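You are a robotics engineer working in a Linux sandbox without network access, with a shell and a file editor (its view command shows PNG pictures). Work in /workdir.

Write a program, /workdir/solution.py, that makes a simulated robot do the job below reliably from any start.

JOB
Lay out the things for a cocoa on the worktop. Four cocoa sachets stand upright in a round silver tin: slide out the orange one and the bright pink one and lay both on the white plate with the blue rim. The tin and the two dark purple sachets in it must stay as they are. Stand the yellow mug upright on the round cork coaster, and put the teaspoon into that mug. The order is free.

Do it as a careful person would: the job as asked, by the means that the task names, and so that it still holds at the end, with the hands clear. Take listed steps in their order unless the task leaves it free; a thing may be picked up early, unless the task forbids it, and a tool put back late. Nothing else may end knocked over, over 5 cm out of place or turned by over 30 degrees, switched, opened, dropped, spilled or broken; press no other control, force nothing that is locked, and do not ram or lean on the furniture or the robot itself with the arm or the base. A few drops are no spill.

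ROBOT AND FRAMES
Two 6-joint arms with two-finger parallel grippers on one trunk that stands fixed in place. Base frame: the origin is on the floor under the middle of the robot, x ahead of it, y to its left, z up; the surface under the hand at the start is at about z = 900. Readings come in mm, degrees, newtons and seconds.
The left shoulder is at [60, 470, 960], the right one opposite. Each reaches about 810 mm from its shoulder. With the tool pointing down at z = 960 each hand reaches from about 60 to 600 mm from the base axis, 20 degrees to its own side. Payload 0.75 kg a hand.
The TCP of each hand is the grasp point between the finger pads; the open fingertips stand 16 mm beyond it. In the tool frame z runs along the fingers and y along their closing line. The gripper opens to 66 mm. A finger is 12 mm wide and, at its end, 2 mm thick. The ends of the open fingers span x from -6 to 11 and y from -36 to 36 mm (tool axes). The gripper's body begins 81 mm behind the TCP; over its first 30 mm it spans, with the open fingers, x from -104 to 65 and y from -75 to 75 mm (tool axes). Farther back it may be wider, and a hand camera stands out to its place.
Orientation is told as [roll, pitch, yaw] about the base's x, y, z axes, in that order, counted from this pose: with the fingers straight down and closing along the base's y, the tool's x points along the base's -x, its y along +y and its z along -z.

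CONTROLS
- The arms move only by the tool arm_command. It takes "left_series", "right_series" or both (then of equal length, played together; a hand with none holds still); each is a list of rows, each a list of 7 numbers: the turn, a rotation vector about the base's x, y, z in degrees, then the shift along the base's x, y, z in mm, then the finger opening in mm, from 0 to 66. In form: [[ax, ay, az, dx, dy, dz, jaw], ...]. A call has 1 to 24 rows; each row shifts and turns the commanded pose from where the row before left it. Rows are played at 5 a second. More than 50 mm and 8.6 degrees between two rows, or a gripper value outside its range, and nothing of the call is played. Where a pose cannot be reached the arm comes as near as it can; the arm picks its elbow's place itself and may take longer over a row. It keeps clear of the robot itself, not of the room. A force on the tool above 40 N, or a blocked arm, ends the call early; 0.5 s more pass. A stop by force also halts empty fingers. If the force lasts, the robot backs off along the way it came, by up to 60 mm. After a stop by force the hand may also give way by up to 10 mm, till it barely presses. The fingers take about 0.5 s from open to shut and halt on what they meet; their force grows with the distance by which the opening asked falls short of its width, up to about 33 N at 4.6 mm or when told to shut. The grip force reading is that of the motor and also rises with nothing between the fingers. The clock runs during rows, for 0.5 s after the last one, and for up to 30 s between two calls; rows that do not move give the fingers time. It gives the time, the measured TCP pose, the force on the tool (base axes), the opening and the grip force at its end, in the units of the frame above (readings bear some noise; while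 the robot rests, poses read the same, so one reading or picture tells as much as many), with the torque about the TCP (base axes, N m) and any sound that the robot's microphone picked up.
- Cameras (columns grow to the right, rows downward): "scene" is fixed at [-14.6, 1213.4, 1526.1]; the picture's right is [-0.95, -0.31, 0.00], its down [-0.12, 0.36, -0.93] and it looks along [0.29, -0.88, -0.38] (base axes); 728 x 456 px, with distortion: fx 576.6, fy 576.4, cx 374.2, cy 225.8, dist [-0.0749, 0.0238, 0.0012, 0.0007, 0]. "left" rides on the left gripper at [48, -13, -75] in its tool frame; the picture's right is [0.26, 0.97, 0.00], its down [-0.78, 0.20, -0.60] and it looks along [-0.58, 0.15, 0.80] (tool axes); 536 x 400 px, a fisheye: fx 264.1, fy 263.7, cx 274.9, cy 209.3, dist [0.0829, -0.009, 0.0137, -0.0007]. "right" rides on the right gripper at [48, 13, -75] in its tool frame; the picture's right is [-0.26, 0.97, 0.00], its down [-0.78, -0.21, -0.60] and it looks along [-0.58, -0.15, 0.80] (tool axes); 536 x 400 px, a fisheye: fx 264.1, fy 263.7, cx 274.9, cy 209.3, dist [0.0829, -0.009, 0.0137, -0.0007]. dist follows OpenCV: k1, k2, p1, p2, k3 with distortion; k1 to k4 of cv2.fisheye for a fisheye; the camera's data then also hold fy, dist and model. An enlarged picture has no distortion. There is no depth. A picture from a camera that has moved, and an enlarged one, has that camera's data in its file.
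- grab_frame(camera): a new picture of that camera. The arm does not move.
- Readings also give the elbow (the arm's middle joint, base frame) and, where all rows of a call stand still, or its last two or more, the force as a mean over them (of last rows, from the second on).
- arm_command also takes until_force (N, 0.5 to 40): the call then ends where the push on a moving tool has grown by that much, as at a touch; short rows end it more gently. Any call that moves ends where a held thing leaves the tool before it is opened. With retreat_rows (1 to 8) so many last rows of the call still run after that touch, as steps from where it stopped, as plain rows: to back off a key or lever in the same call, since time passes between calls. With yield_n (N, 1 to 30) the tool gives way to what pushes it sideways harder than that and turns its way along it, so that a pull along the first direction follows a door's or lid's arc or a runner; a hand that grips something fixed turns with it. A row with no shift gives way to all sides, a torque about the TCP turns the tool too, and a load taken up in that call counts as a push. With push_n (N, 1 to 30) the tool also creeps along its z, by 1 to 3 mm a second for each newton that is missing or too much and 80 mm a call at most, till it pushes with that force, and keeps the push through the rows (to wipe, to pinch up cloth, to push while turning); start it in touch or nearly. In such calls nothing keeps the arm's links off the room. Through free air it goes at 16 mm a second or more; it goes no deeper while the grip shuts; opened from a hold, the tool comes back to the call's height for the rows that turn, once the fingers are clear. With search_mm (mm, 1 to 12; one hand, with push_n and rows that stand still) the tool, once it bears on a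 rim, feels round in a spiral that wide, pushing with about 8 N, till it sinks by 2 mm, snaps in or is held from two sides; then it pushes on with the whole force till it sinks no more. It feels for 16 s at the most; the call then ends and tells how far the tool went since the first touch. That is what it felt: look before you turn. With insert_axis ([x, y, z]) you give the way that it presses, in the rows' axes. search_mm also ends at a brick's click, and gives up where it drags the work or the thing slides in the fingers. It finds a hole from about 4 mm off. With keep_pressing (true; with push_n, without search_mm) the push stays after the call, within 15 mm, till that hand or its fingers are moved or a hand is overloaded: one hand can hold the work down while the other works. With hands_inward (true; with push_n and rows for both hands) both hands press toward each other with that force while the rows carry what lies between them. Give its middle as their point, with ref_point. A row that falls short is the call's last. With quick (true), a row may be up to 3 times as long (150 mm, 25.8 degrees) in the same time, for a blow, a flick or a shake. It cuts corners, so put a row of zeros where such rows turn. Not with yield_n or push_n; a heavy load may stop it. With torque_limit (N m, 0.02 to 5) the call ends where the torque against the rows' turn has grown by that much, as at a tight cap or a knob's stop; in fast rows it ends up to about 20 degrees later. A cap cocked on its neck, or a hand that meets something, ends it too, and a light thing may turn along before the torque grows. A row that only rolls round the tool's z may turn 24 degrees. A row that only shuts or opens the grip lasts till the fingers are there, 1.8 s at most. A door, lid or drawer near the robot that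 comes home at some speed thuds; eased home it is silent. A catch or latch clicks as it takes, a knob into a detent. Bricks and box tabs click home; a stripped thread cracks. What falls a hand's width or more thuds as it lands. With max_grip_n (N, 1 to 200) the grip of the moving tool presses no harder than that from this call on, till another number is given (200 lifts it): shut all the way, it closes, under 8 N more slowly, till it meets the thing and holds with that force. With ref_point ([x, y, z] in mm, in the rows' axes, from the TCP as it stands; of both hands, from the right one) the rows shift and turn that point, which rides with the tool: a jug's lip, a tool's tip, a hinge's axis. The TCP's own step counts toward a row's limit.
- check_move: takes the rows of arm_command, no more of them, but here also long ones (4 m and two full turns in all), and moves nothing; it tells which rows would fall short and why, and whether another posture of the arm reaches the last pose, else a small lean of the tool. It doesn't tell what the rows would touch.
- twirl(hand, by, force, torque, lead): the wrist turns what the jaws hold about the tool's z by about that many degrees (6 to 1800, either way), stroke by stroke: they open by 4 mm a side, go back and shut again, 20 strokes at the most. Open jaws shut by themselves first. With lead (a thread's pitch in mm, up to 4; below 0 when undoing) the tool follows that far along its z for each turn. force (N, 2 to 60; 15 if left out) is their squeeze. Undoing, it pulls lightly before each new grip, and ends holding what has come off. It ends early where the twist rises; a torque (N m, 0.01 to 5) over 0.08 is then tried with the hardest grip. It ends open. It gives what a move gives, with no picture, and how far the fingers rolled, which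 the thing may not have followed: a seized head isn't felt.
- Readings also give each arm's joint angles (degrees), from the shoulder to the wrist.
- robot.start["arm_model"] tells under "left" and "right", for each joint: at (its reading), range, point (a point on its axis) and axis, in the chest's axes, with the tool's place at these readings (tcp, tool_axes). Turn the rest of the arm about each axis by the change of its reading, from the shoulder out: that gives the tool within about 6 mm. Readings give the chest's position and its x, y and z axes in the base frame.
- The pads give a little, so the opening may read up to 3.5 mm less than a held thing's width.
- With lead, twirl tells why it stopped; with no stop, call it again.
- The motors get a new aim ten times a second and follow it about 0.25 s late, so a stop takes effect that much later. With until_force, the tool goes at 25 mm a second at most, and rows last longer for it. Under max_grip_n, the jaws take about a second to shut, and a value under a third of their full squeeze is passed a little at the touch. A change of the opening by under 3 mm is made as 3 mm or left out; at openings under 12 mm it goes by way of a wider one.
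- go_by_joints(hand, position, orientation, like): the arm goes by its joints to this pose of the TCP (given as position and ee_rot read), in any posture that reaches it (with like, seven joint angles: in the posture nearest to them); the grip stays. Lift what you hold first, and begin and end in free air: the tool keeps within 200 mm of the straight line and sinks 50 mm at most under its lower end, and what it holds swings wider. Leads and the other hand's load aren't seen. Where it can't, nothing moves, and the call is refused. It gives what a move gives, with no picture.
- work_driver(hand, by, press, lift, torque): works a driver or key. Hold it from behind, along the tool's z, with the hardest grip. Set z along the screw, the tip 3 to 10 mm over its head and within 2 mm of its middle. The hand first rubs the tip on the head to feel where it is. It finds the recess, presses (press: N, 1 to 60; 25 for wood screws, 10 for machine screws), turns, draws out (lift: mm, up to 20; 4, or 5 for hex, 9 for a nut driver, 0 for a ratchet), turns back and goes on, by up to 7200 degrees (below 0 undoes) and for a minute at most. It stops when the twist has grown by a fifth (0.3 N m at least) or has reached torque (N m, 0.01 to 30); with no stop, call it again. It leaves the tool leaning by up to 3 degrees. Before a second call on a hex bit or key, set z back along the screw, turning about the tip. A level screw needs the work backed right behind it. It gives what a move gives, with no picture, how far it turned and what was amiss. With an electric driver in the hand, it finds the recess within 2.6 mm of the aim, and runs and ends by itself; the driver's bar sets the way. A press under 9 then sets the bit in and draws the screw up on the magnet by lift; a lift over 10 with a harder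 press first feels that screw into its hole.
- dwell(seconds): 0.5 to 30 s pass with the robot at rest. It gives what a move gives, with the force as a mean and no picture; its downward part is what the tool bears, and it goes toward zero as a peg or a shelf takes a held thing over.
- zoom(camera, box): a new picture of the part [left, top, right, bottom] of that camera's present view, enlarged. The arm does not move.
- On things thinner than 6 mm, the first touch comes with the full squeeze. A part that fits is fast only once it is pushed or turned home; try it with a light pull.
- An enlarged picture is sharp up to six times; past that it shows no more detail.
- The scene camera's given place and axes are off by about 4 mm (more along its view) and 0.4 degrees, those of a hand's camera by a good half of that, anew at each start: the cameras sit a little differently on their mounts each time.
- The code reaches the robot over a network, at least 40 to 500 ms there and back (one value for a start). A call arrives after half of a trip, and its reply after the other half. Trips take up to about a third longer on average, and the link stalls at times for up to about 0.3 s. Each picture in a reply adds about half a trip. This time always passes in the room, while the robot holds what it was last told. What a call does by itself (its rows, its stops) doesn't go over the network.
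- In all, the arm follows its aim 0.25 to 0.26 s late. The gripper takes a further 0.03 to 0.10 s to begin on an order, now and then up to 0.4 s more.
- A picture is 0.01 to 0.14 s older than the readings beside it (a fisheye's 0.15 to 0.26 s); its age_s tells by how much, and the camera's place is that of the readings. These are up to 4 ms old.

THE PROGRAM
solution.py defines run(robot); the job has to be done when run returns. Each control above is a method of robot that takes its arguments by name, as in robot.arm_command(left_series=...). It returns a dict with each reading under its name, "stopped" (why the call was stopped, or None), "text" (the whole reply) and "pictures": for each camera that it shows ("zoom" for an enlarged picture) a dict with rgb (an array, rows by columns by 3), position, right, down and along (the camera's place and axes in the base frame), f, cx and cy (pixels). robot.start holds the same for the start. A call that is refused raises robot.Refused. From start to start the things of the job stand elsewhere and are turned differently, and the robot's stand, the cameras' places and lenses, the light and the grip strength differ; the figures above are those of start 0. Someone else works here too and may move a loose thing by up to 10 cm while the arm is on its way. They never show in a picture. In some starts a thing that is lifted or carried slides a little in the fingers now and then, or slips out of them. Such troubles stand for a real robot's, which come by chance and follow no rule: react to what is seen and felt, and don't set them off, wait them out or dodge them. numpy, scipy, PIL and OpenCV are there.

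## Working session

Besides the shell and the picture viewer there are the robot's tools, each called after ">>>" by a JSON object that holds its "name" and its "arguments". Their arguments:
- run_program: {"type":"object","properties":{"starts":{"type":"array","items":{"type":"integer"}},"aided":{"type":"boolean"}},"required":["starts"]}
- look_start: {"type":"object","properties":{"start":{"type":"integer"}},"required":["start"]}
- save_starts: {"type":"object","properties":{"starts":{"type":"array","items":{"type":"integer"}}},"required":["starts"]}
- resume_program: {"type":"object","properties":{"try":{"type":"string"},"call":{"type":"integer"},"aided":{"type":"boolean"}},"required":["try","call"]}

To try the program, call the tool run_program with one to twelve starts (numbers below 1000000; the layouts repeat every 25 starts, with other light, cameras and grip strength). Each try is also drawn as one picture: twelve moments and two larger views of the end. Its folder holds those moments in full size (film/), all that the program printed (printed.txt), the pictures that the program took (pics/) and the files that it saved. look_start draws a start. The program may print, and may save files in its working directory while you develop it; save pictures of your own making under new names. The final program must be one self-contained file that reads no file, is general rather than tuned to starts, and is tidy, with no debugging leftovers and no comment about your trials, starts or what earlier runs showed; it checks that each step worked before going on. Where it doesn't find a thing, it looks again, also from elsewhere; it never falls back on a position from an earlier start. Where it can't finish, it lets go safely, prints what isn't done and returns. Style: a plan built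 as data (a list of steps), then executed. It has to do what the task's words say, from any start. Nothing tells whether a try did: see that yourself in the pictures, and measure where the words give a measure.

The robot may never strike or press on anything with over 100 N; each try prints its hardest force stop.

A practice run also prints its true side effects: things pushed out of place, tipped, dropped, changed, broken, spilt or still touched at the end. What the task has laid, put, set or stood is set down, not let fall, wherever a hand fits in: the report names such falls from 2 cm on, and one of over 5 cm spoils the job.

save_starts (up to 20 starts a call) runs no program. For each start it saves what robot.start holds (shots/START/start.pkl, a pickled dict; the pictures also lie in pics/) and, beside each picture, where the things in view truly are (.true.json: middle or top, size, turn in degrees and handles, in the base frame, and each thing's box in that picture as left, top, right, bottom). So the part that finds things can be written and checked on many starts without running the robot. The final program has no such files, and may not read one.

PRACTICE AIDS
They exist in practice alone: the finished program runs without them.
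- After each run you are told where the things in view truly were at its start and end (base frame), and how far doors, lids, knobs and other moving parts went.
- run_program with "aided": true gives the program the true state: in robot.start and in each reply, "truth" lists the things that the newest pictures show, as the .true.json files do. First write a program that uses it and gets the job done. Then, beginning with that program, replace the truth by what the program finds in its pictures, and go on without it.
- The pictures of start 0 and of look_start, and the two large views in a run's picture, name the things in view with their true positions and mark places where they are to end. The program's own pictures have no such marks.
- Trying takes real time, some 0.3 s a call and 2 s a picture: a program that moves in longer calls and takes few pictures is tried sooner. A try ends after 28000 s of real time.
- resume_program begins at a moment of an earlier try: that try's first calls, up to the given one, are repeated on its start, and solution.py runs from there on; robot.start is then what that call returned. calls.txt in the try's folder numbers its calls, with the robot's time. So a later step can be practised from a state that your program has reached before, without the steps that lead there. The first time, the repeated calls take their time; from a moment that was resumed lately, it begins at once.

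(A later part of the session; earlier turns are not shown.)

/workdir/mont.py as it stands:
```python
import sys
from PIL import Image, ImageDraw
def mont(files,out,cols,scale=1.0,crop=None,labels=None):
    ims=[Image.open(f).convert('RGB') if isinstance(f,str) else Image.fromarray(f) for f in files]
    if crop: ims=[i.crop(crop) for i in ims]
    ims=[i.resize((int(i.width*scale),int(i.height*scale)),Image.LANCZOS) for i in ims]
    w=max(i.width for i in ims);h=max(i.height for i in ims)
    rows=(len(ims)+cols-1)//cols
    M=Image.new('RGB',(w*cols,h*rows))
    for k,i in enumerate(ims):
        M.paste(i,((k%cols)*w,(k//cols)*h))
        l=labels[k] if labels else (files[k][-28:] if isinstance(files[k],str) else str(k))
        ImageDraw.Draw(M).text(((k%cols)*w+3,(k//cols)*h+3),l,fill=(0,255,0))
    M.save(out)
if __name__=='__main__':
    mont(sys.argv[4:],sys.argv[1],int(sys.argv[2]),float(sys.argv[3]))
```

```bash
cd /workdir && cat src/f_job.py src/z_run.py devtail.py devhooks.py
```

```text
# ----------------------------------------------------------------------------------------- the job

# Where each hand looks from at first: x, y, z, heading, tilt, roll.
SURVEY = {
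    "right": [(330, -215, 1135, 45, 15, 0), (380, -100, 1140, 68, 43, 180), (410, -290, 1140, 50, 43, 180)],
    "left": [(330, 300, 1125, -40, 10, 30), (350, 320, 1140, -60, 43, 170), (390, 140, 1150, -66, 43, 180)],
}
NOTHING = np.zeros((0, 3))


class Job:
    def __init__(self, robot):
        self.robot = robot
        self.left, self.right = Arm(robot, "left"), Arm(robot, "right")
        self.room = Room((self.left, self.right))
        self.working = self.left        # the arm that is away from home
        self.held = None                # the grasp on the thing in its hand
        self.close_in = False           # whether its fingers are at a thing

    # -- moving and looking

    def swing(self, arm, joints, jaw=None):
        if not arm.aim_known:
            arm.renew_aim()
        if arm.swing(*self.room.route(arm, joints), jaw=jaw, rest=2):
            raise Trouble(f"the {arm.name} arm was stopped on its way")

    def go_home(self):
        self.swing(self.working, self.working.home)

    def travel(self, arm, pose):
        """Bring a hand to a pose by a free way, after the other one has stood aside."""
        if arm is not self.working:
            self.go_home()
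            self.working = arm
        self.swing(arm, arm.joints_for(pose), None if self.held else OPEN)

    def glide(self, *poses, **options):
        if self.working.glide(*poses, **options):
            raise Trouble(f"the {self.working.name} hand was stopped")

    def picture(self):
        name = self.working.name
        return Sight(self.working, self.robot.grab_frame(camera=name)["pictures"][name])

    def look(self):
        sight = self.picture()
        self.room.take_in(sight)
        return sight

    def look_at(self, target, distance=200, slant=0, bearing=None):
        """Take a picture of this point, from about this far and this angle from above."""
        arm = self.working if self.held else self.left if target[1] > -10 else self.right
        slants, bearings, spin, distances = combinations(
            (0, 12, 24, 36), range(0, 360, 45), range(0, 360, 15), (distance, distance + 45))
        camera = shift(*target) @ pointing(bearings, slants, spin) @ shift(z=-distances) @ rx(-19)
        poses = camera @ inverse(arm.mount)
        cost = self.room.rate(arm, poses[:, None], OPEN, fine=False, least=18) + 1.5 * effort(arm, poses)
        cost += ((slants - slant) / (12 if slant else 22)) ** 2 + (distances - distance) / 60
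        cost += 3 * ramp(self.room.gap(np.linspace(target, origin(camera), 8)[3:], ("back",)).min(0), 25, 0)
        if bearing is not None:
            cost -= 2 * np.cos(np.radians(bearings - bearing))
        self.travel(arm, poses[cheapest(cost, "look at the worktop")])
        return self.look()

    def views_of(self, target, distance=200, slant=0):
        """Pictures of a point: the handiest first, then from other sides."""
        yield self.look_at(target, distance, slant)
        for bearing in (45, -45):
            yield self.look_at(target, distance + 20, max(slant, 24), bearing)

    def search(self, find, what, places):
        """Look at these places and then all over the worktop, till find gives something."""
        rows = np.linspace(self.room.front + 75, self.room.back - 85, 2)
        everywhere = lattice(rows, (150, 350, -50, -250), [WORKTOP]).reshape(-1, 3)
        for point, distance in [(point, 220) for point in places] + [(point, 260) for point in everywhere]:
            try:
                found = find(self.look_at(point, distance))
            except Trouble:
                continue
            if found is not None:
                return found
        raise Trouble(f"the {what} was not found")

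    def find_round(self, kind):
        places = [self.room.at(kind)] if kind in self.room.marks else []
        self.search(lambda sight: sight.seen.get(kind), kind, places)

    def survey(self):
        room = self.room
        for arm in room.arms:
            sight = Sight(arm, self.robot.start["pictures"][arm.name])
            find_mount(arm, [sight])
            sight.camera = arm.camera_at(sight.joints)
            room.take_in(sight)
        for arm in (self.right, self.left):
            for station in SURVEY[arm.name]:
                self.travel(arm, shift(*station[:3]) @ pointing(*station[3:]))
                self.look()
            find_mount(arm, [sight for sight in room.sights if sight.arm is arm])
        room.map_clutter()
        spoons = [found for sight in room.sights if (found := find_spoon(sight, room))]
        room.spoon = max(spoons, key=lambda found: found[1], default=[None])[0]
        for kind in RINGS:
            if kind not in room.marks:
                self.find_round(kind)

    # -- taking hold and letting go

    def approach(self, plan, see, has_left):
        """Bring the open fingers close to a thing, looking again at each stage. Gives the grasp."""
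        grasp = plan()
        for _ in range(3):
            self.travel(grasp.arm, ready(grasp.pose))
            see(self.look())
            grasp = plan()
            if max(map(length, difference(grasp.arm.pose, ready(grasp.pose)))) < 25:
                break
        else:
            self.travel(grasp.arm, ready(grasp.pose))
        self.room.touched()
        self.close_in = True
        grasp.arm.grip(grasp.jaw)
        self.glide(ready(grasp.pose, 0.3), step=14)
        grasp.arm.settle(ready(grasp.pose, 0.3), 2.0)
        if has_left(self.picture()):
            raise Trouble(f"the {grasp.thing.name} has been moved")
        return grasp

    def close(self, grasp):
        grasp.arm.grip(0, max_grip_n=grasp.thing.force)
        self.hold(grasp)
        self.check_hold()

    def hold(self, grasp):
        self.held = grasp
        grasp.arm.load = place(inverse(grasp.local), grasp.thing.points)

    def holds(self):
        return self.held is not None and self.held.width / 3 < self.working.opening < self.held.width + 6

    def check_hold(self):
        if not self.holds():
            raise Trouble(f"the {self.held.thing.name} is not in the hand")

    def let_go(self, jaw):
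        """Open the fingers and draw them back."""
        arm, self.held = self.working, None
        arm.load = NOTHING
        self.room.touched()
        arm.grip(jaw)
        self.close_in = False
        self.glide(ready(arm.pose, 0.4), ready(arm.pose), step=14, learn=False)

    def lower(self, pose, past=0):
        """Lower the held thing gently to this pose of the tool and let it go."""
        self.check_hold()
        self.glide(raised(pose, 12), step=12)
        self.working.settle(raised(pose, 12), 2.0)
        self.glide(raised(pose, -past), step=5, learn=False)
        self.check_hold()
        self.let_go(self.held.jaw)

    def recover(self):
        """After trouble: set down what the hand still holds, and draw the hand back."""
        arm, room, grasp = self.working, self.room, self.held
        if self.holds():
            places, awkward = free_places(room, grasp.thing, grasp.ignore)
            cost = awkward + setting_down_cost(room, grasp._replace(pose=arm.pose), places)
            spot = places[cheapest(cost, f"set the {grasp.thing.name} down")]
            self.travel(arm, raised(spot @ grasp.local, 30))
            if grasp.thing is SPOON:
                room.spoon = spot
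            self.lower(spot @ grasp.local, past=2)
        elif self.close_in:
            self.let_go(arm.jaw or min(arm.opening + 10, OPEN))

    # -- sachets

    def see_tin_contents(self):
        room, standing = self.room, {}
        sights = room.showing("tin")
        if not sights:
            raise Trouble("the tin was not seen")
        for name in ("pink", "orange", "purple", "purple too"):
            pose = find_standing(name, room.at("tin"), sights, [standing[key] for key in standing if key == "purple"])
            if pose is not None:
                standing[name] = pose
        room.sachets = {name: pose for name, pose in room.sachets.items() if not is_standing(pose)} | standing

    def take_sachet(self, name):
        room = self.room
        if name not in room.sachets or is_standing(room.sachets[name]):
            if not room.showing("tin"):
                self.find_round("tin")
            self.see_tin_contents()
        if name in room.sachets and is_standing(room.sachets[name]):
            self.take_standing(name)
        else:
            self.take_lying(name)

    def take_standing(self, name):
        room, arm = self.room, self.left

        def see(sight):
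            self.see_tin_contents()
            if name not in room.sachets:
                raise Trouble(f"the {name} sachet is not in the tin")

        grasp = self.approach(partial(grasp_standing, room, arm, name), see,
                              lambda sight: sachet_has_left(sight, name, room.sachets[name]))
        self.glide(grasp.pose, step=6)
        arm.settle(grasp.pose)
        sachet = room.sachets.pop(name)
        self.close(grasp._replace(local=inverse(sachet) @ arm.pose))
        start = arm.pose
        self.glide(drawn_out(sachet, 0.25) @ start, step=8)
        self.check_hold()
        self.glide(drawn_out(sachet) @ start, step=12)

    def take_lying(self, name):
        room = self.room
        places = [origin(room.sachets.pop(name))] if name in room.sachets else []
        room.sachets[name] = self.search(lambda sight: find_lying(name, sight, room), f"{name} sachet", places)

        def see(sight):
            pose = find_lying(name, sight, room)
            if pose is not None:
                room.sachets[name] = pose

        grasp = self.approach(partial(grasp_lying, room, name), see,
                              lambda sight: sachet_has_left(sight, name, room.sachets[name]))
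        self.glide(raised(grasp.pose, 4), step=6)
        grasp.arm.settle(raised(grasp.pose, 4))
        self.glide(raised(grasp.pose, -2), step=3, learn=False)
        del room.sachets[name]
        self.close(grasp)
        self.glide(raised(grasp.pose, 45), step=10)

    def lay_sachet(self, name):
        room = self.room
        for _ in range(3):
            self.check_hold()
            pose = sachet_laying(room, self.held, name)
            self.travel(self.working, raised(pose, 45))
            if not ring_has_left(self.picture(), RINGS["plate"], room.at("plate"), 9):
                room.sachets[name] = pose @ inverse(self.held.local)
                return self.lower(pose)
            self.find_round("plate")
        raise Trouble("the plate does not stay put")

    def sachet_on_plate(self, name):
        room = self.room
        if name not in room.sachets or is_standing(room.sachets[name]):
            return False
        for sight in self.views_of(room.at("plate"), 230):
            pose = find_lying(name, sight, room)
            if pose is not None and "plate" in sight.seen:
                room.sachets[name] = pose
                return length((place(pose, sachet_points(name)) - room.at("plate"))[:, :2]).max() < PLATE_RADIUS + 6
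        return False

    # -- mug

    def take_mug(self):
        room = self.room
        self.find_round("mug")

        def see(sight):
            if "mug" not in sight.seen and ring_has_left(sight, RINGS["mug"], room.at("mug"), 5):
                raise Trouble("the mug has been moved")

        grasp = self.approach(partial(grasp_mug, room), see,
                              lambda sight: ring_has_left(sight, RINGS["mug"], room.at("mug"), 5))
        self.glide(grasp.pose, step=8)
        grasp.arm.settle(grasp.pose, 2.0)
        self.close(grasp)

    def see_mug_in_hand(self):
        grasp, mug = self.held, self.working.pose @ inverse(self.held.local)
        found = find_ring(self.picture(), RINGS["mug"]._replace(height=mug[2, 3] - WORKTOP, slant=70))
        self.check_hold()
        if found is not None and length(found[0] - origin(mug)) < 16:
            self.hold(grasp._replace(local=inverse(shift(*found[0] - origin(mug)) @ mug) @ self.working.pose))

    def stand_mug(self):
        arm, (ways, cost) = self.working, mug_ways(self.room)
        way = ways[cheapest(cost + carrying_cost(self.room, arm, ways @ self.held.local, self.held.jaw), "carry the mug")]
        self.glide(way[0] @ self.held.local, step=8)
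        arm.settle(way[0] @ self.held.local, 3.0)
        self.check_hold()
        self.glide(*way[1:-1] @ self.held.local, step=20)
        self.see_mug_in_hand()
        self.lower(way[-1] @ self.held.local, past=4)

    def mug_on_coaster(self):
        room = self.room
        for sight in self.views_of(room.at("coaster") + [0, 0, 50], 220, slant=24):
            if "mug" in sight.seen and "coaster" in sight.seen:
                return length((room.at("mug") - room.at("coaster"))[:2]) < 11
        return False

    # -- spoon

    def see_spoon(self, sight):
        found = find_spoon(sight, self.room)
        return found[0] if found is not None and found[1] > 0.28 else None

    def take_spoon(self):
        room = self.room
        places = [] if room.spoon is None else [origin(room.spoon @ shift(SPOON_LENGTH / 2))]
        room.spoon = self.search(self.see_spoon, "spoon", places)

        def see(sight):
            pose = self.see_spoon(sight)
            room.spoon = fit_spoon(room.spoon, sight, (3, 3, 0, 0, 0, 2)) if pose is None else pose

        grasp = self.approach(partial(grasp_spoon, room), see, lambda sight: False)
        self.glide(raised(grasp.pose, 5), step=6)
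        grasp.arm.settle(raised(grasp.pose, 5))
        self.glide(raised(grasp.pose, -4), step=3, learn=False)
        self.close(grasp)
        self.glide(raised(grasp.pose, 15), raised(grasp.pose, 35), step=10)
        self.picture()

    def put_spoon(self):
        room, arm = self.room, self.working
        self.check_hold()
        poses, cost = spoon_insertions(room, arm, self.held.local)
        pose = poses[cheapest(cost + effort(arm, poses), "put the spoon into the mug")]
        self.travel(arm, raised(pose, 108))
        arm.settle(raised(pose, 108), 2.0)
        self.picture()
        self.lower(pose)
        room.spoon = None

    def spoon_in_mug(self):
        self.look_at(self.room.at("mug"), 200)
        return self.room.spoon is None


# Each step: what it is to bring about, how the thing is taken and put, and how the result is checked.
Step = namedtuple("Step", "goal take put done arguments")
PLAN = [
    Step("the pink sachet on the plate", Job.take_sachet, Job.lay_sachet, Job.sachet_on_plate, ("pink",)),
    Step("the orange sachet on the plate", Job.take_sachet, Job.lay_sachet, Job.sachet_on_plate, ("orange",)),
    Step("the mug on the coaster", Job.take_mug, Job.stand_mug, Job.mug_on_coaster, ()),
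    Step("the spoon in the mug", Job.take_spoon, Job.put_spoon, Job.spoon_in_mug, ()),
]
ATTEMPTS = 5


def safely(job, action, *arguments):
    """What the action gives, or None if it ran into trouble, which is then told."""
    try:
        return action(job, *arguments)
    except (Trouble, job.robot.Refused) as trouble:
        print(f"Trouble: {trouble}.")


def attempt(job, step):
    step.take(job, *step.arguments)
    step.put(job, *step.arguments)


def carry_out(job, step):
    for _ in range(ATTEMPTS):
        safely(job, attempt, step)
        safely(job, Job.recover)
        if safely(job, step.done, *step.arguments):
            return True
    return False


def run(robot):
    job = Job(robot)
    safely(job, Job.survey)
    for step in PLAN:
        print(step.goal, carry_out(job, step))
    safely(job, Job.go_home)


# ======================================================================= development wrapper
import pickle as _pickle, time as _time, traceback as _tb
np.set_printoptions(precision=1, suppress=True, linewidth=200)
class _Logged:
    def __init__(s, robot):
        s._r = robot; s.start = robot.start; s.Refused = robot.Refused; s.log = [('start', {}, robot.start)]; s.truth = {}; s.note(robot.start); s.t = 0
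    def note(s, r):
        if 'time' in r: s.t = r['time']
        seen = {}
        for t in r.get('truth') or []: seen.setdefault(t['name'], []).append(t)
        s.truth.update(seen)
    def __getattr__(s, name):
        def call(**kw):
            try: r = getattr(s._r, name)(**kw)
            except s.Refused as e:
                print('  REFUSED', name, e); s.log.append((name, kw, {'refused': str(e)})); raise
            s.log.append((name, kw, r)); s.note(r)
            ex = [l for l in r['text'].split('\n') if l and not l.startswith(('left_', 'right_', 'chest', 'time', 'taken', 'stops so far', 'stopped in row')) and 'allow a turn' not in l]
            if r['stopped'] or ex: print('  #%d t=%.0f %s: %s %s' % (len(s.log) - 1, s.t, name, r['stopped'], str(ex)[:300]))
            return r
        return call
_run = run
def run(robot):
    global ROB
    ROB = _Logged(robot); t = _time.time()
    try: _run(ROB)
    except Exception: print(_tb.format_exc())
    finally:
        print('real %.0f s, cpu %.0f s, robot %.0f s, %d calls' % (_time.time() - t, _time.process_time(), ROB.t, len(ROB.log)))
        if getattr(robot, 'offline', False) is not True: _pickle.dump(ROB.log, open('log.pkl', 'wb'))


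def _desc(p):
    z=p[:3,2];az=angle_of(z[1],z[0]);t=np.degrees(np.arccos(np.clip(-z[2],-1,1)));M=inverse(pointing(az,t,0))@p
    return '%s h%.0f t%.0f r%.0f'%(origin(p).round().astype(int),az,t,angle_of(M[1,0],M[0,0]))
_F=open('dev.txt','w')
def dbg(*a): print('#%d'%(len(ROB.log)-1),*a,file=_F,flush=True)
def _hook(cls,name,after):
    f=getattr(cls,name)
    def g(self,*a,**k):
        try: r=f(self,*a,**k)
        except Trouble as e: dbg(name,'TROUBLE',e);raise
        after(self,r,*a,**k);return r
    setattr(cls,name,g)
_hook(Arm,'glide',lambda s,r,*g,**k: dbg(' glide',s.name[0],_desc(g[-1]),'err',origin(s.pose)-origin(g[-1]),'o',s.opening,'STOP' if r else ''))
_hook(Arm,'grip',lambda s,r,j,**k: dbg(' grip',s.name[0],j,'->',s.opening,'N',ROB.log[-1][2][s.name+'_gripper_force']))
_hook(Job,'travel',lambda s,r,a,p,**k: dbg('travel',a.name[0],_desc(p),'err',origin(a.pose)-origin(p),'o',a.opening))
_hook(Job,'look',lambda s,r: dbg('look',{k:v.place.round().astype(int).tolist() for k,v in r.seen.items()},s.room.handle))
_hook(Job,'picture',lambda s,r: setattr(ROB,'snaps',getattr(ROB,'__dict__').get('snaps',[])+[dict(call=len(ROB.log)-1,arm=r.arm.name,camera=r.camera,pose=r.arm.pose,mount=r.arm.mount.copy(),joints=r.joints,opening=r.opening,held=s.held and (s.held.thing.name,s.held.local),spoon=s.room.spoon,sachets=dict(s.room.sachets),marks={k:v.place.copy() for k,v in s.room.marks.items()},handle=s.room.handle,close_in=s.close_in)]) or _pickle.dump(ROB.snaps,open('snaps.pkl','wb')))
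_hook(Job,'hold',lambda s,r,g: dbg('HOLD',g.thing.name,'w%.1f'%g.width,origin(g.arm.pose@inverse(g.local))))
for _n in ('recover','check_hold'): _hook(Job,_n,lambda s,r: None)
```

```bash
cd /workdir && cat dv.py tplan.py t24.py; ls runs | tail -30; nproc; free -g
```

```text
"offline helpers"
import glob,pickle,json,time,sys,os
import numpy as np
np.set_printoptions(precision=1,suppress=True,linewidth=200)
from mont import mont
SRC=''.join(open(f).read() for f in sorted(glob.glob('/workdir/src/[a-y]_*.py')))
exec(compile(SRC,'/workdir/v/_src.py','exec'));open('/workdir/v/_src.py','w').write(SRC)
class Stub:
    class Refused(Exception): pass
    def __init__(s,start): s.start=start
def start_of(s): return pickle.load(open(f'/workdir/shots/{s%25}/start.pkl','rb'))
def layout(s):
    th={}
    for c in ['scene','left','right']:
        for t in json.load(open(f'/workdir/shots/{s%25}/pics/000_{c}.true.json'))['things']:
            if t['centre'] not in [u['centre'] for u in th.get(t['name'],[])]: th.setdefault(t['name'],[]).append(t)
    return th
def mugmid(t): return np.array(t['centre'][:2])-19*np.array([np.cos(np.radians(t['yaw'])),np.sin(np.radians(t['yaw']))])
def ringtruth(th):
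    T={}
    for k,n in dict(coaster='cork coaster',plate='side plate',tin='sachet tin',mug='mug').items():
        if n in th: T[k]=mugmid(th[n][0]) if k=='mug' else np.array(th[n][0]['centre'][:2])
    return T
def dots(sight,P,im=None,col=(0,255,0),r=1,k=1):
    im=cv2.resize(sight.lens['rgb'],None,fx=k,fy=k,interpolation=cv2.INTER_CUBIC) if im is None else im
    for u in sight.pixels(sight.local(np.asarray(P).reshape(-1,3))): cv2.circle(im,(int(round((u[0]+.5)*k-.5)),int(round((u[1]+.5)*k-.5))),r,col,-1)
    return im
def load(run,upto=None,mugz=None):
    "rebuild the job's state from a log; returns job and [(call, sight, truth)]"
    log=pickle.load(open(f'/workdir/runs/{run}/log.pkl','rb'));r=Stub(log[0][2]);job=Job(r);out=[]
    H={k:WORKTOP+g.height for k,g in RINGS.items()}
    for n,a in ((a.name,a) for a in job.room.arms):
        S=Sight(a,r.start['pictures'][n]);find_mount(a,[S]);S.camera=a.camera_at(S.joints);job.room.take_in(S)
    for i,(name,kw,rep) in enumerate(log[1:upto],1):
        if 'refused' in rep: continue
        if name=='grab_frame':
            if kw['camera']=='scene': continue
            a=getattr(job,kw["camera"]);S=Sight(a,rep['pictures'][a.name]);job.room.take_in(S);out.append((i,S,rep.get('truth')))
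            mine=[s for s in job.room.sights if s.arm is a]
            if len(mine)==4: find_mount(a,mine)
        elif 'left_position' in rep:
            for a in job.room.arms: a.read(rep)
    return job,out
def load_pics(run):
    from PIL import Image
    s=int(run.split('start')[1]);r=Stub(start_of(s));job=Job(r);out=[];H={k:WORKTOP+g.height for k,g in RINGS.items()}
    for f in sorted(glob.glob(f'/workdir/runs/{run}/pics/*_left.json')+glob.glob(f'/workdir/runs/{run}/pics/*_right.json')):
        P=json.load(open(f));P['rgb']=np.array(Image.open(f[:-4]+'png').convert('RGB'));h='left' if 'left.' in f else 'right';a=getattr(job,h)
        C=np.eye(4);C[:3,:3]=Rotation.from_matrix(np.transpose([P['right'],P['down'],P['along']])).as_matrix();C[:3,3]=P['position']
        a.joints=a.solve(C@inverse(Arm(r,h).mount));S=Sight(a,P);mine=[x for x in job.room.sights if x.arm is a]+[S]
        if len(mine) in (1,4): find_mount(a,mine);S.camera=a.camera_at(S.joints)
        job.room.take_in(S)
        if len(mine)>1: out.append((int(os.path.basename(f)[:3]),S,None))
    return job,out
def crop(S,X,r,size=300,im=None):
    u=S.pixels(S.local(np.array(X,float)));w=r*264/length(X-origin(S.camera));im=S.lens['rgb'] if im is None else im
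    M=np.array([[size/2/w,0,size/2-u[0]*size/2/w],[0,size/2/w,size/2-u[1]*size/2/w]])
    return cv2.warpAffine(im,M,(size,size),flags=cv2.INTER_CUBIC)
def snaps(run):
    "[(snap, sight, truth)] as the program saw them"
    log=pickle.load(open(f'/workdir/runs/{run}/log.pkl','rb'));out=[];r=Stub(log[0][2])
    for s in pickle.load(open(f'/workdir/runs/{run}/snaps.pkl','rb')):
        a=Arm(r,s['arm']);a.mount,a.joints,a.opening=s['mount'],s['joints'],s['opening'];rep=log[s['call']][2]
        S=Sight(a,rep['pictures'][s['arm']]);S.camera=s['camera'];out.append((s,S,{t['name']+(str(int(t['size'][2])) if 'cocoa' in t['name'] else ''):t for t in rep.get('truth') or []}))
    return out
def room_of(run,s):
    job=Job(Stub(start_of(int(run.split('start')[1]))));room=job.room;room.atlas.front.place[0]=262
    room.marks={k:Landmark(k,v) for k,v in s['marks'].items()};room.handle=s['handle'];room.sachets=s['sachets'];room.spoon=s['spoon'];return room
def runs(pat): return [os.path.basename(d) for d in sorted(glob.glob('/workdir/runs/'+pat))]
from dv import *
def y0_of(th):
    for n,d in (('air fryer timer',188),('air fryer basket',200),('mini oven timer',452),('toaster lever',-160),('air fryer',200),('toaster browning dial',-190),('mini oven door',656)):
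        if n in th: return th[n][0]['centre'][1]-d
def world(s,rng=None):
    th=layout(s);T=ringtruth(th)
    if 'tin' not in T: T['tin']=np.array([420,y0_of(th)])
    job=Job(Stub(start_of(s)));room=job.room;room.atlas.front.place[0]=262
    for k,g in RINGS.items(): room.marks[k]=Landmark(k,np.r_[T[k],900+g.height].astype(float))
    y0=T['tin'][1];G=room.GRID;x,y,z=np.moveaxis(G,-1,0)
    solid=((x>440)&(abs(y-y0-200)<15)&(z>930)&(z<1040))|(np.hypot(x-655,y-y0-200)<125)|((x>540)&(abs(y-y0+160)<85)&(z<1090))|((x>520)&(abs(y-y0+160)<15)&(abs(z-1063)<10))|((x>516)&(y>y0+430))
    room.clutter=ndimage.distance_transform_edt(~solid,8)-4
    room.handle=th['mug'][0]['yaw'];t=th['teaspoon'][0];room.spoon=shift(*t['centre'][:2],900)@rz(t['yaw'])@shift(-67)
    for n,a,L in (('pink',113,141),('orange',203,135),('purple',293,141),('purple too',23,135)): room.sachets[n]=shift(*T['tin'],904+L)@rz(a)@shift(23)@rz(90)
    for a in room.arms: a.joints=a.home
    return job,room
def desc(p):
    z=p[:3,2];az=angle_of(z[1],z[0]);t=np.degrees(np.arccos(np.clip(-z[2],-1,1)));M=inverse(pointing(az,t,0))@p
    return '%s h%.0f t%.0f r%.0f'%(origin(p).round().astype(int),az,t,angle_of(M[1,0],M[0,0]))
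if __name__=='__main__':
  for s in map(int,sys.argv[2:]) if sys.argv[2:] else range(25):
    try: job,room=world(s)
    except KeyError as e: print(s,'missing',e);continue
    L=job.left;t0=time.time();o=[]
    try:
      if 's' in sys.argv[1]:
        for n in ('pink','orange'):
            g=grasp_standing(room,L,n);p=g.pose;del room.sachets[n];q=L.joints;L.joints=L.joints_for(raised(p,129));lay=sachet_laying(room,g,n);room.sachets[n]=S=lay@inverse(g.local)
            L.load=place(inverse(g.local),sachet_points(n));L.jaw=L.opening=g.width;room.route(L,L.joints_for(raised(lay,45)));L.load=L.load[:0];L.joints=q
            o+=[desc(p)[14:],'w%d'%g.width,'->',desc(lay)[13:],'e%.0f p%.0f r%.0f|'%(np.degrees(np.arcsin(abs(S[2,0]))),np.degrees(np.arcsin(S[2,2])),length(origin(S@shift(z=-70))[:2]-room.at('plate')[:2]))]
      if 'm' in sys.argv[1]:
        g=grasp_mug(room);W,c=mug_ways(room);c=c+carrying_cost(room,g.arm,W@g.local,30);w=W[c.argmin()];o+=[g.arm.name[0],desc(g.pose)[16:],'c%.0f'%c.min()]
        room.marks['mug']=Landmark('mug',np.r_[room.at('coaster')[:2],992.]);room.handle=angle_of(w[-1][1,0],w[-1][0,0])
        for n in ('pink','orange'): room.sachets.pop(n,0)
        for k in range(3):
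            g=grasp_spoon(room);P,cc=spoon_insertions(room,g.arm,g.local);o+=['|',g.arm.name[0],'at%.0f'%((14.6-g.width)/.098),desc(g.pose)[13:],'c%.0f'%approach_cost(room,g.arm,g.pose[None],26)[0]]
            if np.isfinite(cc.min()): o+=['->',desc(P[cc.argmin()])[16:],'c%.0f'%cc.min()];break
            g.arm.joints=g.arm.joints_for(g.pose);pl,aw=free_places(room,SPOON);room.spoon=pl[cheapest(aw+setting_down_cost(room,g,pl),'x')];o+=['down',origin(room.spoon@shift(67))[:2],'%.0f'%angle_of(room.spoon[1,0],room.spoon[0,0])]
    except Trouble as e: o.append(str(e))
    print(s,*o,'%.0fs'%(time.time()-t0),flush=True)
from dv import *
for run in runs('007*')+runs('008*')+['006_start14','006_start22','006_start11']:
    job,out=load(run,upto=22) if run[:3]!='006' else load_pics(run);room=job.room;t=time.time()
    m,sc=find_fryer_handle(room.sights[:8]);M=lattice(np.arange(400, 510, 5), np.arange(-300, 560, 5), [WORKTOP]).reshape(-1,3)
    far=length(M-m)>60
    print(run,m[:2]-[0,room.at('tin')[1]],'%.2f'%sc.max(),'next %.2f'%sc[far].max(),M[far][sc[far].argmax()],'%.1fs'%(time.time()-t))
003_start2
004_start3
005_start4
006_start11
006_start13
006_start14
006_start22
006_start6
006_start9
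007_start11
007_start2
008_start13
008_start16
008_start23
008_start6
2
               total        used        free      shared  buff/cache   available
Mem:               3           0           3           0           0           3
Swap:              0           0           0
```

```bash
cd /workdir && ls runs/008_start23 runs/008_start23/pics && cat runs/008_start23/printed.txt | head -30 && cat runs/008_start16/dev.txt | tail -60
```

```text
runs/008_start23:
calls.txt
dev.txt
film
film.png
log.pkl
pics
printed.txt
snaps.pkl
solution.py

runs/008_start23/pics:
000_left.json
000_left.png
000_right.json
000_right.png
000_scene.json
000_scene.png
006_right.json
006_right.png
010_right.json
010_right.png
012_right.json
012_right.png
018_left.json
018_left.png
022_left.json
022_left.png
025_left.json
025_left.png
028_left.json
028_left.png
036_left.json
036_left.png
046_left.json
046_left.png
054_left.json
054_left.png
056_left.json
056_left.png
060_left.json
060_left.png
065_left.json
065_left.png
078_left.json
078_left.png
087_left.json
087_left.png
090_right.json
090_right.png
093_right.json
093_right.png
099_right.json
099_right.png
107_right.json
107_right.png
117_right.json
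117_right.png
121_left.json
121_left.png
123_left.json
123_left.png
128_left.json
128_left.png
135_left.json
135_left.png
139_left.json
139_left.png
149_right.json
149_right.png
the pink sachet on the plate True
the orange sachet on the plate True
the mug on the coaster True
the spoon in the mug True
real 1315 s, cpu 34 s, robot 290 s, 121 calls
#166 travel l [ 303   98 1034] h-90 t18 r-165 err [-2.2 -5.4 -8.8] o 66.0
#167 look {} 87.0
#168 travel l [ 328  173 1074] h-75 t18 r-165 err [-0.5  2.3  1.5] o 66.0
#169 look {'plate': [367, 313, 915]} 87.0
#170 travel l [ 318  366 1074] h-45 t18 r-165 err [-1.6 -2.7  1.2] o 66.0
#171 look {'plate': [367, 313, 915]} 87.0
#173 travel r [ 337  -76 1075] h90 t18 r165 err [ 6.8 -4.4 -6.2] o 65.7
#174 look {'mug': [365, -95, 992], 'coaster': [356, -93, 903]} 84.0
#175 travel r [ 330 -275 1075] h75 t18 r165 err [-1.  -0.1  3.7] o 65.7
#176 look {} 84.0
#178 travel l [ 417  200 1066] h-73 t27 r-147 err [ 4.  -0.3 -6. ] o 66.0
#179 look {'plate': [367, 313, 915]} 84.0
#180 travel l [ 426  366 1074] h-45 t18 r-165 err [ 0.5  0.4 -1.3] o 66.0
#181 look {'plate': [367, 313, 915]} 84.0
#183 travel r [ 420 -101 1067] h73 t27 r147 err [ 3.4 -1.7 -7.9] o 65.7
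#184 look {'mug': [365, -95, 992]} 87.0
#185 travel r [ 426 -269 1075] h45 t18 r165 err [ 1.1  1.5 -0.3] o 65.7
#186 look {'mug': [365, -95, 992], 'coaster': [357, -94, 903]} 87.0
#187 travel r [ 360 -120 1107] h75 t18 r165 err [ 1.  -1.9  2.8] o 65.7
#188 look {'mug': [365, -95, 992]} 87.0
#190 travel l [ 303   98 1034] h-90 t18 r-165 err [ 3.6  5.4 -8.2] o 66.0
#191 look {'plate': [367, 313, 915]} 87.0
#192 travel l [ 329  173 1074] h-75 t18 r-165 err [ 2.  -2.4  0.6] o 66.0
#193 look {'plate': [367, 313, 915]} 87.0
#194 travel l [ 318  366 1074] h-45 t18 r-165 err [-3.7  1.6  0.4] o 66.0
#195 look {'plate': [367, 313, 915]} 87.0
#197 travel r [ 338  -76 1075] h90 t18 r165 err [ 4.4  0.5 -5. ] o 65.7
#198 look {'mug': [365, -95, 992], 'coaster': [357, -94, 903]} 87.0
#199 travel r [ 331 -275 1075] h75 t18 r165 err [-3.9  3.5  1.1] o 65.7
#200 look {} 87.0
#202 travel l [ 411  198 1065] h-63 t29 r-153 err [ 4.4 -0.3 -6.5] o 66.0
#203 look {'plate': [367, 313, 915]} 87.0
#204 travel l [ 426  366 1074] h-45 t18 r-165 err [-1.7  0.8 -7.3] o 66.0
#205 look {'plate': [367, 313, 915]} 87.0
#207 travel r [ 420 -101 1067] h73 t27 r147 err [ 5.2 -6.7 -7.6] o 65.7
#208 look {'mug': [365, -95, 992]} 87.0
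#209 travel r [ 427 -269 1075] h45 t18 r165 err [1.8 0.5 1.5] o 65.7
#210 look {'mug': [365, -95, 992], 'coaster': [357, -94, 903]} 87.0
#211 travel r [ 360 -120 1107] h75 t18 r165 err [ 0.7 -0.9 -0.3] o 65.7
#212 look {'mug': [365, -95, 992]} 87.0
#214 travel l [ 303   98 1034] h-90 t18 r-165 err [-0.3  1.2 -3.9] o 66.0
#215 look {} 87.0
#216 travel l [ 329  173 1074] h-75 t18 r-165 err [ 4.1 -1.4  1.9] o 66.0
#217 look {'plate': [367, 313, 915]} 87.0
#218 travel l [ 318  366 1074] h-45 t18 r-165 err [-5.6 -1.5  0.9] o 66.0
#219 look {'plate': [367, 313, 915]} 87.0
#221 travel r [ 338  -76 1075] h90 t18 r165 err [ 1.4  1.9 -6.7] o 65.7
#222 look {'mug': [365, -95, 992], 'coaster': [357, -94, 903]} 87.0
#223 travel r [ 331 -275 1075] h75 t18 r165 err [-0.8 -2.5 -0.7] o 65.7
#224 look {} 87.0
#226 travel l [ 418  200 1066] h-73 t27 r-147 err [ 2.5  4.3 -5.8] o 66.0
#227 look {'plate': [367, 313, 915]} 87.0
#228 travel l [ 426  366 1074] h-45 t18 r-165 err [-0.2  0.1 -3.1] o 66.0
#229 look {'plate': [367, 313, 915]} 87.0
#231 travel r [ 420 -101 1067] h73 t27 r147 err [ 0.  -1.7 -8.7] o 65.7
#232 look {'mug': [365, -95, 992]} 87.0
#233 travel r [ 427 -269 1075] h45 t18 r165 err [3.4 3.7 0.9] o 65.7
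#234 look {'mug': [365, -95, 992], 'coaster': [357, -94, 903]} 87.0
#235 travel r [ 360 -120 1107] h75 t18 r165 err [-1.4 -0.9  0. ] o 65.7
#236 look {'mug': [365, -95, 992]} 87.0
```

View /workdir/start0/pics/000_scene.png

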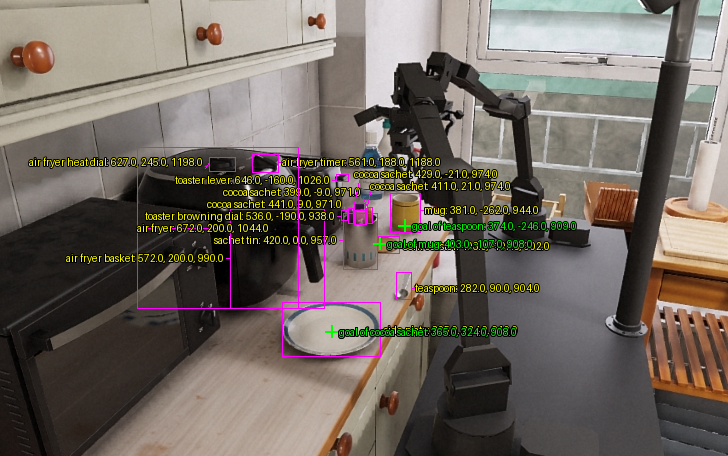

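```bash
cd /workdir && grep -n "" runs/008_start16/dev.txt | sed -n 60,125p | cut -c1-150; cat runs/008_start16/printed.txt | cut -c1-200
```

```text
60:#74 travel l [ 344  306 1059] h15 t18 r-165 err [-0.5 -0.1  2.1] o 66.0
61:#75 look {'plate': [367, 314, 915]} 90.0
62:#78 travel r [ 431 -288 1114] h54 t29 r159 err [-0.7 -2.4 -5.1] o 66.0
63:#79 look {'mug': [461, -245, 987], 'coaster': [357, -94, 903]} 90.0
64:#80 travel r [ 430 -241 1059] h86 t11 r-153 err [ 4.9  0.2 -1.2] o 66.0
65:#81 look {'mug': [460, -246, 987], 'coaster': [356, -94, 903]} 90.0
66:#82  grip r 30 -> 30.0 N 0.0
67:#83  glide r [ 429 -234 1003] h86 t11 r-153 err [-2.3  2.1 -2.7] o 30.0 
68:#84  glide r [ 429 -234 1003] h86 t11 r-153 err [-1.6  0.  -2.8] o 30.0 
69:#85  glide r [ 429 -234 1003] h86 t11 r-153 err [-1.4 -0.4 -2.4] o 30.0 
70:#86  glide r [ 429 -234 1003] h86 t11 r-153 err [ 0.1 -0.4  0.8] o 30.0 
71:#88  grip r 30 -> 30.0 N 0.0
72:#89  glide r [ 429 -244 1084] h86 t11 r-153 err [ 1.8  2.  -1.1] o 30.0 
73:#90 travel r [ 383 -156 1073] h103 t33 r-149 err [-2.5  0.3  4.6] o 66.0
74:#91 look {'coaster': [356, -94, 903]} 90.0
75:#92 travel r [ 314 -163 1087] h65 t38 r138 err [ 2.3 -0.4 -2.4] o 66.0
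76:#93 look {'coaster': [356, -94, 903]} 90.0
77:#94 travel r [ 312  -74 1102] h3 t17 r76 err [-4.1  1.8  1.8] o 66.0
78:#95 look {'coaster': [356, -94, 903]} 90.0
79:#96 travel r [ 429 -249 1121] h22 t18 r126 err [ 3.3 -0.1 -1.2] o 66.0
80:#97 look {'mug': [509, -293, 987], 'coaster': [356, -94, 903]} 90.0
81:#99 travel r [ 461 -301 1045] h-36 t40 r172 err [-2.6 -1.  -0.2] o 66.0
82:#100 look {'mug': [508, -293, 987]} 87.0
83:#101  grip r 30 -> 30.0 N 0.1
84:#102  glide r [ 478 -312  998] h-39 t40 r172 err [ 1.8  0.8 -2.1] o 30.0 
85:#103  glide r [ 478 -312  998] h-39 t40 r172 err [ 1.  -0.6 -2. ] o 30.0 
86:#104  glide r [ 478 -312  998] h-39 t40 r172 err [ 0.8 -0.3 -1.3] o 30.0 
87:#106  glide r [ 485 -318  977] h-39 t40 r172 err [-0.3  1.3  5.4] o 30.0 
88:#107  glide r [ 485 -318  977] h-39 t40 r172 err [1.1 0.3 4.9] o 30.0 
89:#108  glide r [ 485 -318  977] h-39 t40 r172 err [1.4 0.1 4.6] o 30.0 
90:#109  glide r [ 485 -318  977] h-39 t40 r172 err [1.4 0.1 4.5] o 30.0 
91:#110  grip r 0 -> 8.1 N 24.8
92:#110 HOLD mug w5.0 [ 509.2 -292.8  990.3]
93:#111  glide r [ 485 -318  997] h-39 t40 r172 err [ -2.3  -0.8 -10.7] o 6.9 
94:#112  glide r [ 485 -318  997] h-39 t40 r172 err [-0.7  1.  -6.3] o 6.6 
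95:#113  glide r [ 485 -318  997] h-39 t40 r172 err [-0.6 -0.  -3.6] o 6.6 
96:#114  glide r [ 485 -318  997] h-39 t40 r172 err [-0.4 -0.  -2.1] o 6.6 
97:#115  glide r [ 333 -119  997] h-39 t40 r172 err [-2.   1.8 -1.7] o 6.6 
98:#116 HOLD mug w5.0 [ 348.7  -91.7 1005.4]
99:#117  glide r [ 339 -120  994] h-39 t40 r172 err [ 0.2 -0.9  0.9] o 6.6 
100:#118  glide r [ 339 -120  978] h-39 t40 r172 err [1.  0.3 9.4] o 6.9 
101:#119  grip r 30 -> 29.7 N 0.0
102:#120  glide r [ 316 -100 1053] h-38 t41 r174 err [ 2.8 -2.   3.3] o 29.7 
103:#121 travel r [ 284  -77 1068] h-20 t38 r-167 err [ 1.6 -2.   1.7] o 65.7
104:#122 look {'mug': [365, -95, 992], 'coaster': [356, -94, 903]} 84.0
105:#125 travel l [ 300   97 1034] h-75 t18 r-165 err [ 1.8 -1.2 -8.3] o 66.0
106:#126 look {} 84.0
107:#127 travel l [304 105 992] h-90 t24 r180 err [-1.9  0.3 -1.5] o 66.0
108:#128 look {} 84.0
109:#129  grip l 26 -> 26.1 N 0.1
110:#130  glide l [305  91 939] h-90 t24 r180 err [ 1.7 -1.3  0.9] o 26.1 
111:#131  glide l [305  91 939] h-90 t24 r180 err [ 0.2 -0.4 -0.7] o 26.1 
112:#133  glide l [305  85 921] h-90 t24 r180 err [-0.7  0.7  1.5] o 26.1 
113:#134  glide l [305  85 921] h-90 t24 r180 err [-1.   1.  -0.5] o 26.1 
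114:#135  glide l [305  85 921] h-90 t24 r180 err [-0.6 -0.2  0.3] o 26.1 
115:#136  glide l [305  85 912] h-90 t24 r180 err [ 0.7 -0.5  4.8] o 26.7 
116:#137  grip l 0 -> 7.5 N 25.6
117:#137 HOLD spoon w7.2 [305.4   5.6 901.4]
118:#138  glide l [305  85 951] h-90 t24 r180 err [-0.4 -1.4 -2.3] o 7.5 
119:#139 recover TROUBLE no way to set the spoon down
120:#140 travel l [ 341  -55 1099] h-63 t29 r-153 err [-0.9  3.5 -1.4] o 7.5
121:#141 look {'mug': [365, -95, 992]} None
122:#142 travel l [ 297   97 1034] h-75 t18 r-165 err [ 4.6 -7.6  5.8] o 7.5
123:#143 look {'tin': [418, 49, 1015]} None
124:#144 travel l [ 322  171 1074] h-60 t18 r-165 err [-2.2  1.4  3.2] o 7.5
125:#145 look {} None
the pink sachet on the plate True
the orange sachet on the plate True
Trouble: the mug has been moved.
the mug on the coaster True
Trouble: no way to put the spoon into the mug.
Trouble: no way to set the spoon down.
  #154 t=340 arm_command: stopped in row 13 (left hand): the held thing left the tool; the commanded pose is now the measured one ['heard: thud', 'stopped in row 13 (left hand): the held thing left th
Trouble: the spoon was not found.
Trouble: the spoon was not found.
Trouble: the spoon was not found.
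Trouble: the spoon was not found.
the spoon in the mug False
real 3032 s, cpu 108 s, robot 551 s, 238 calls
```

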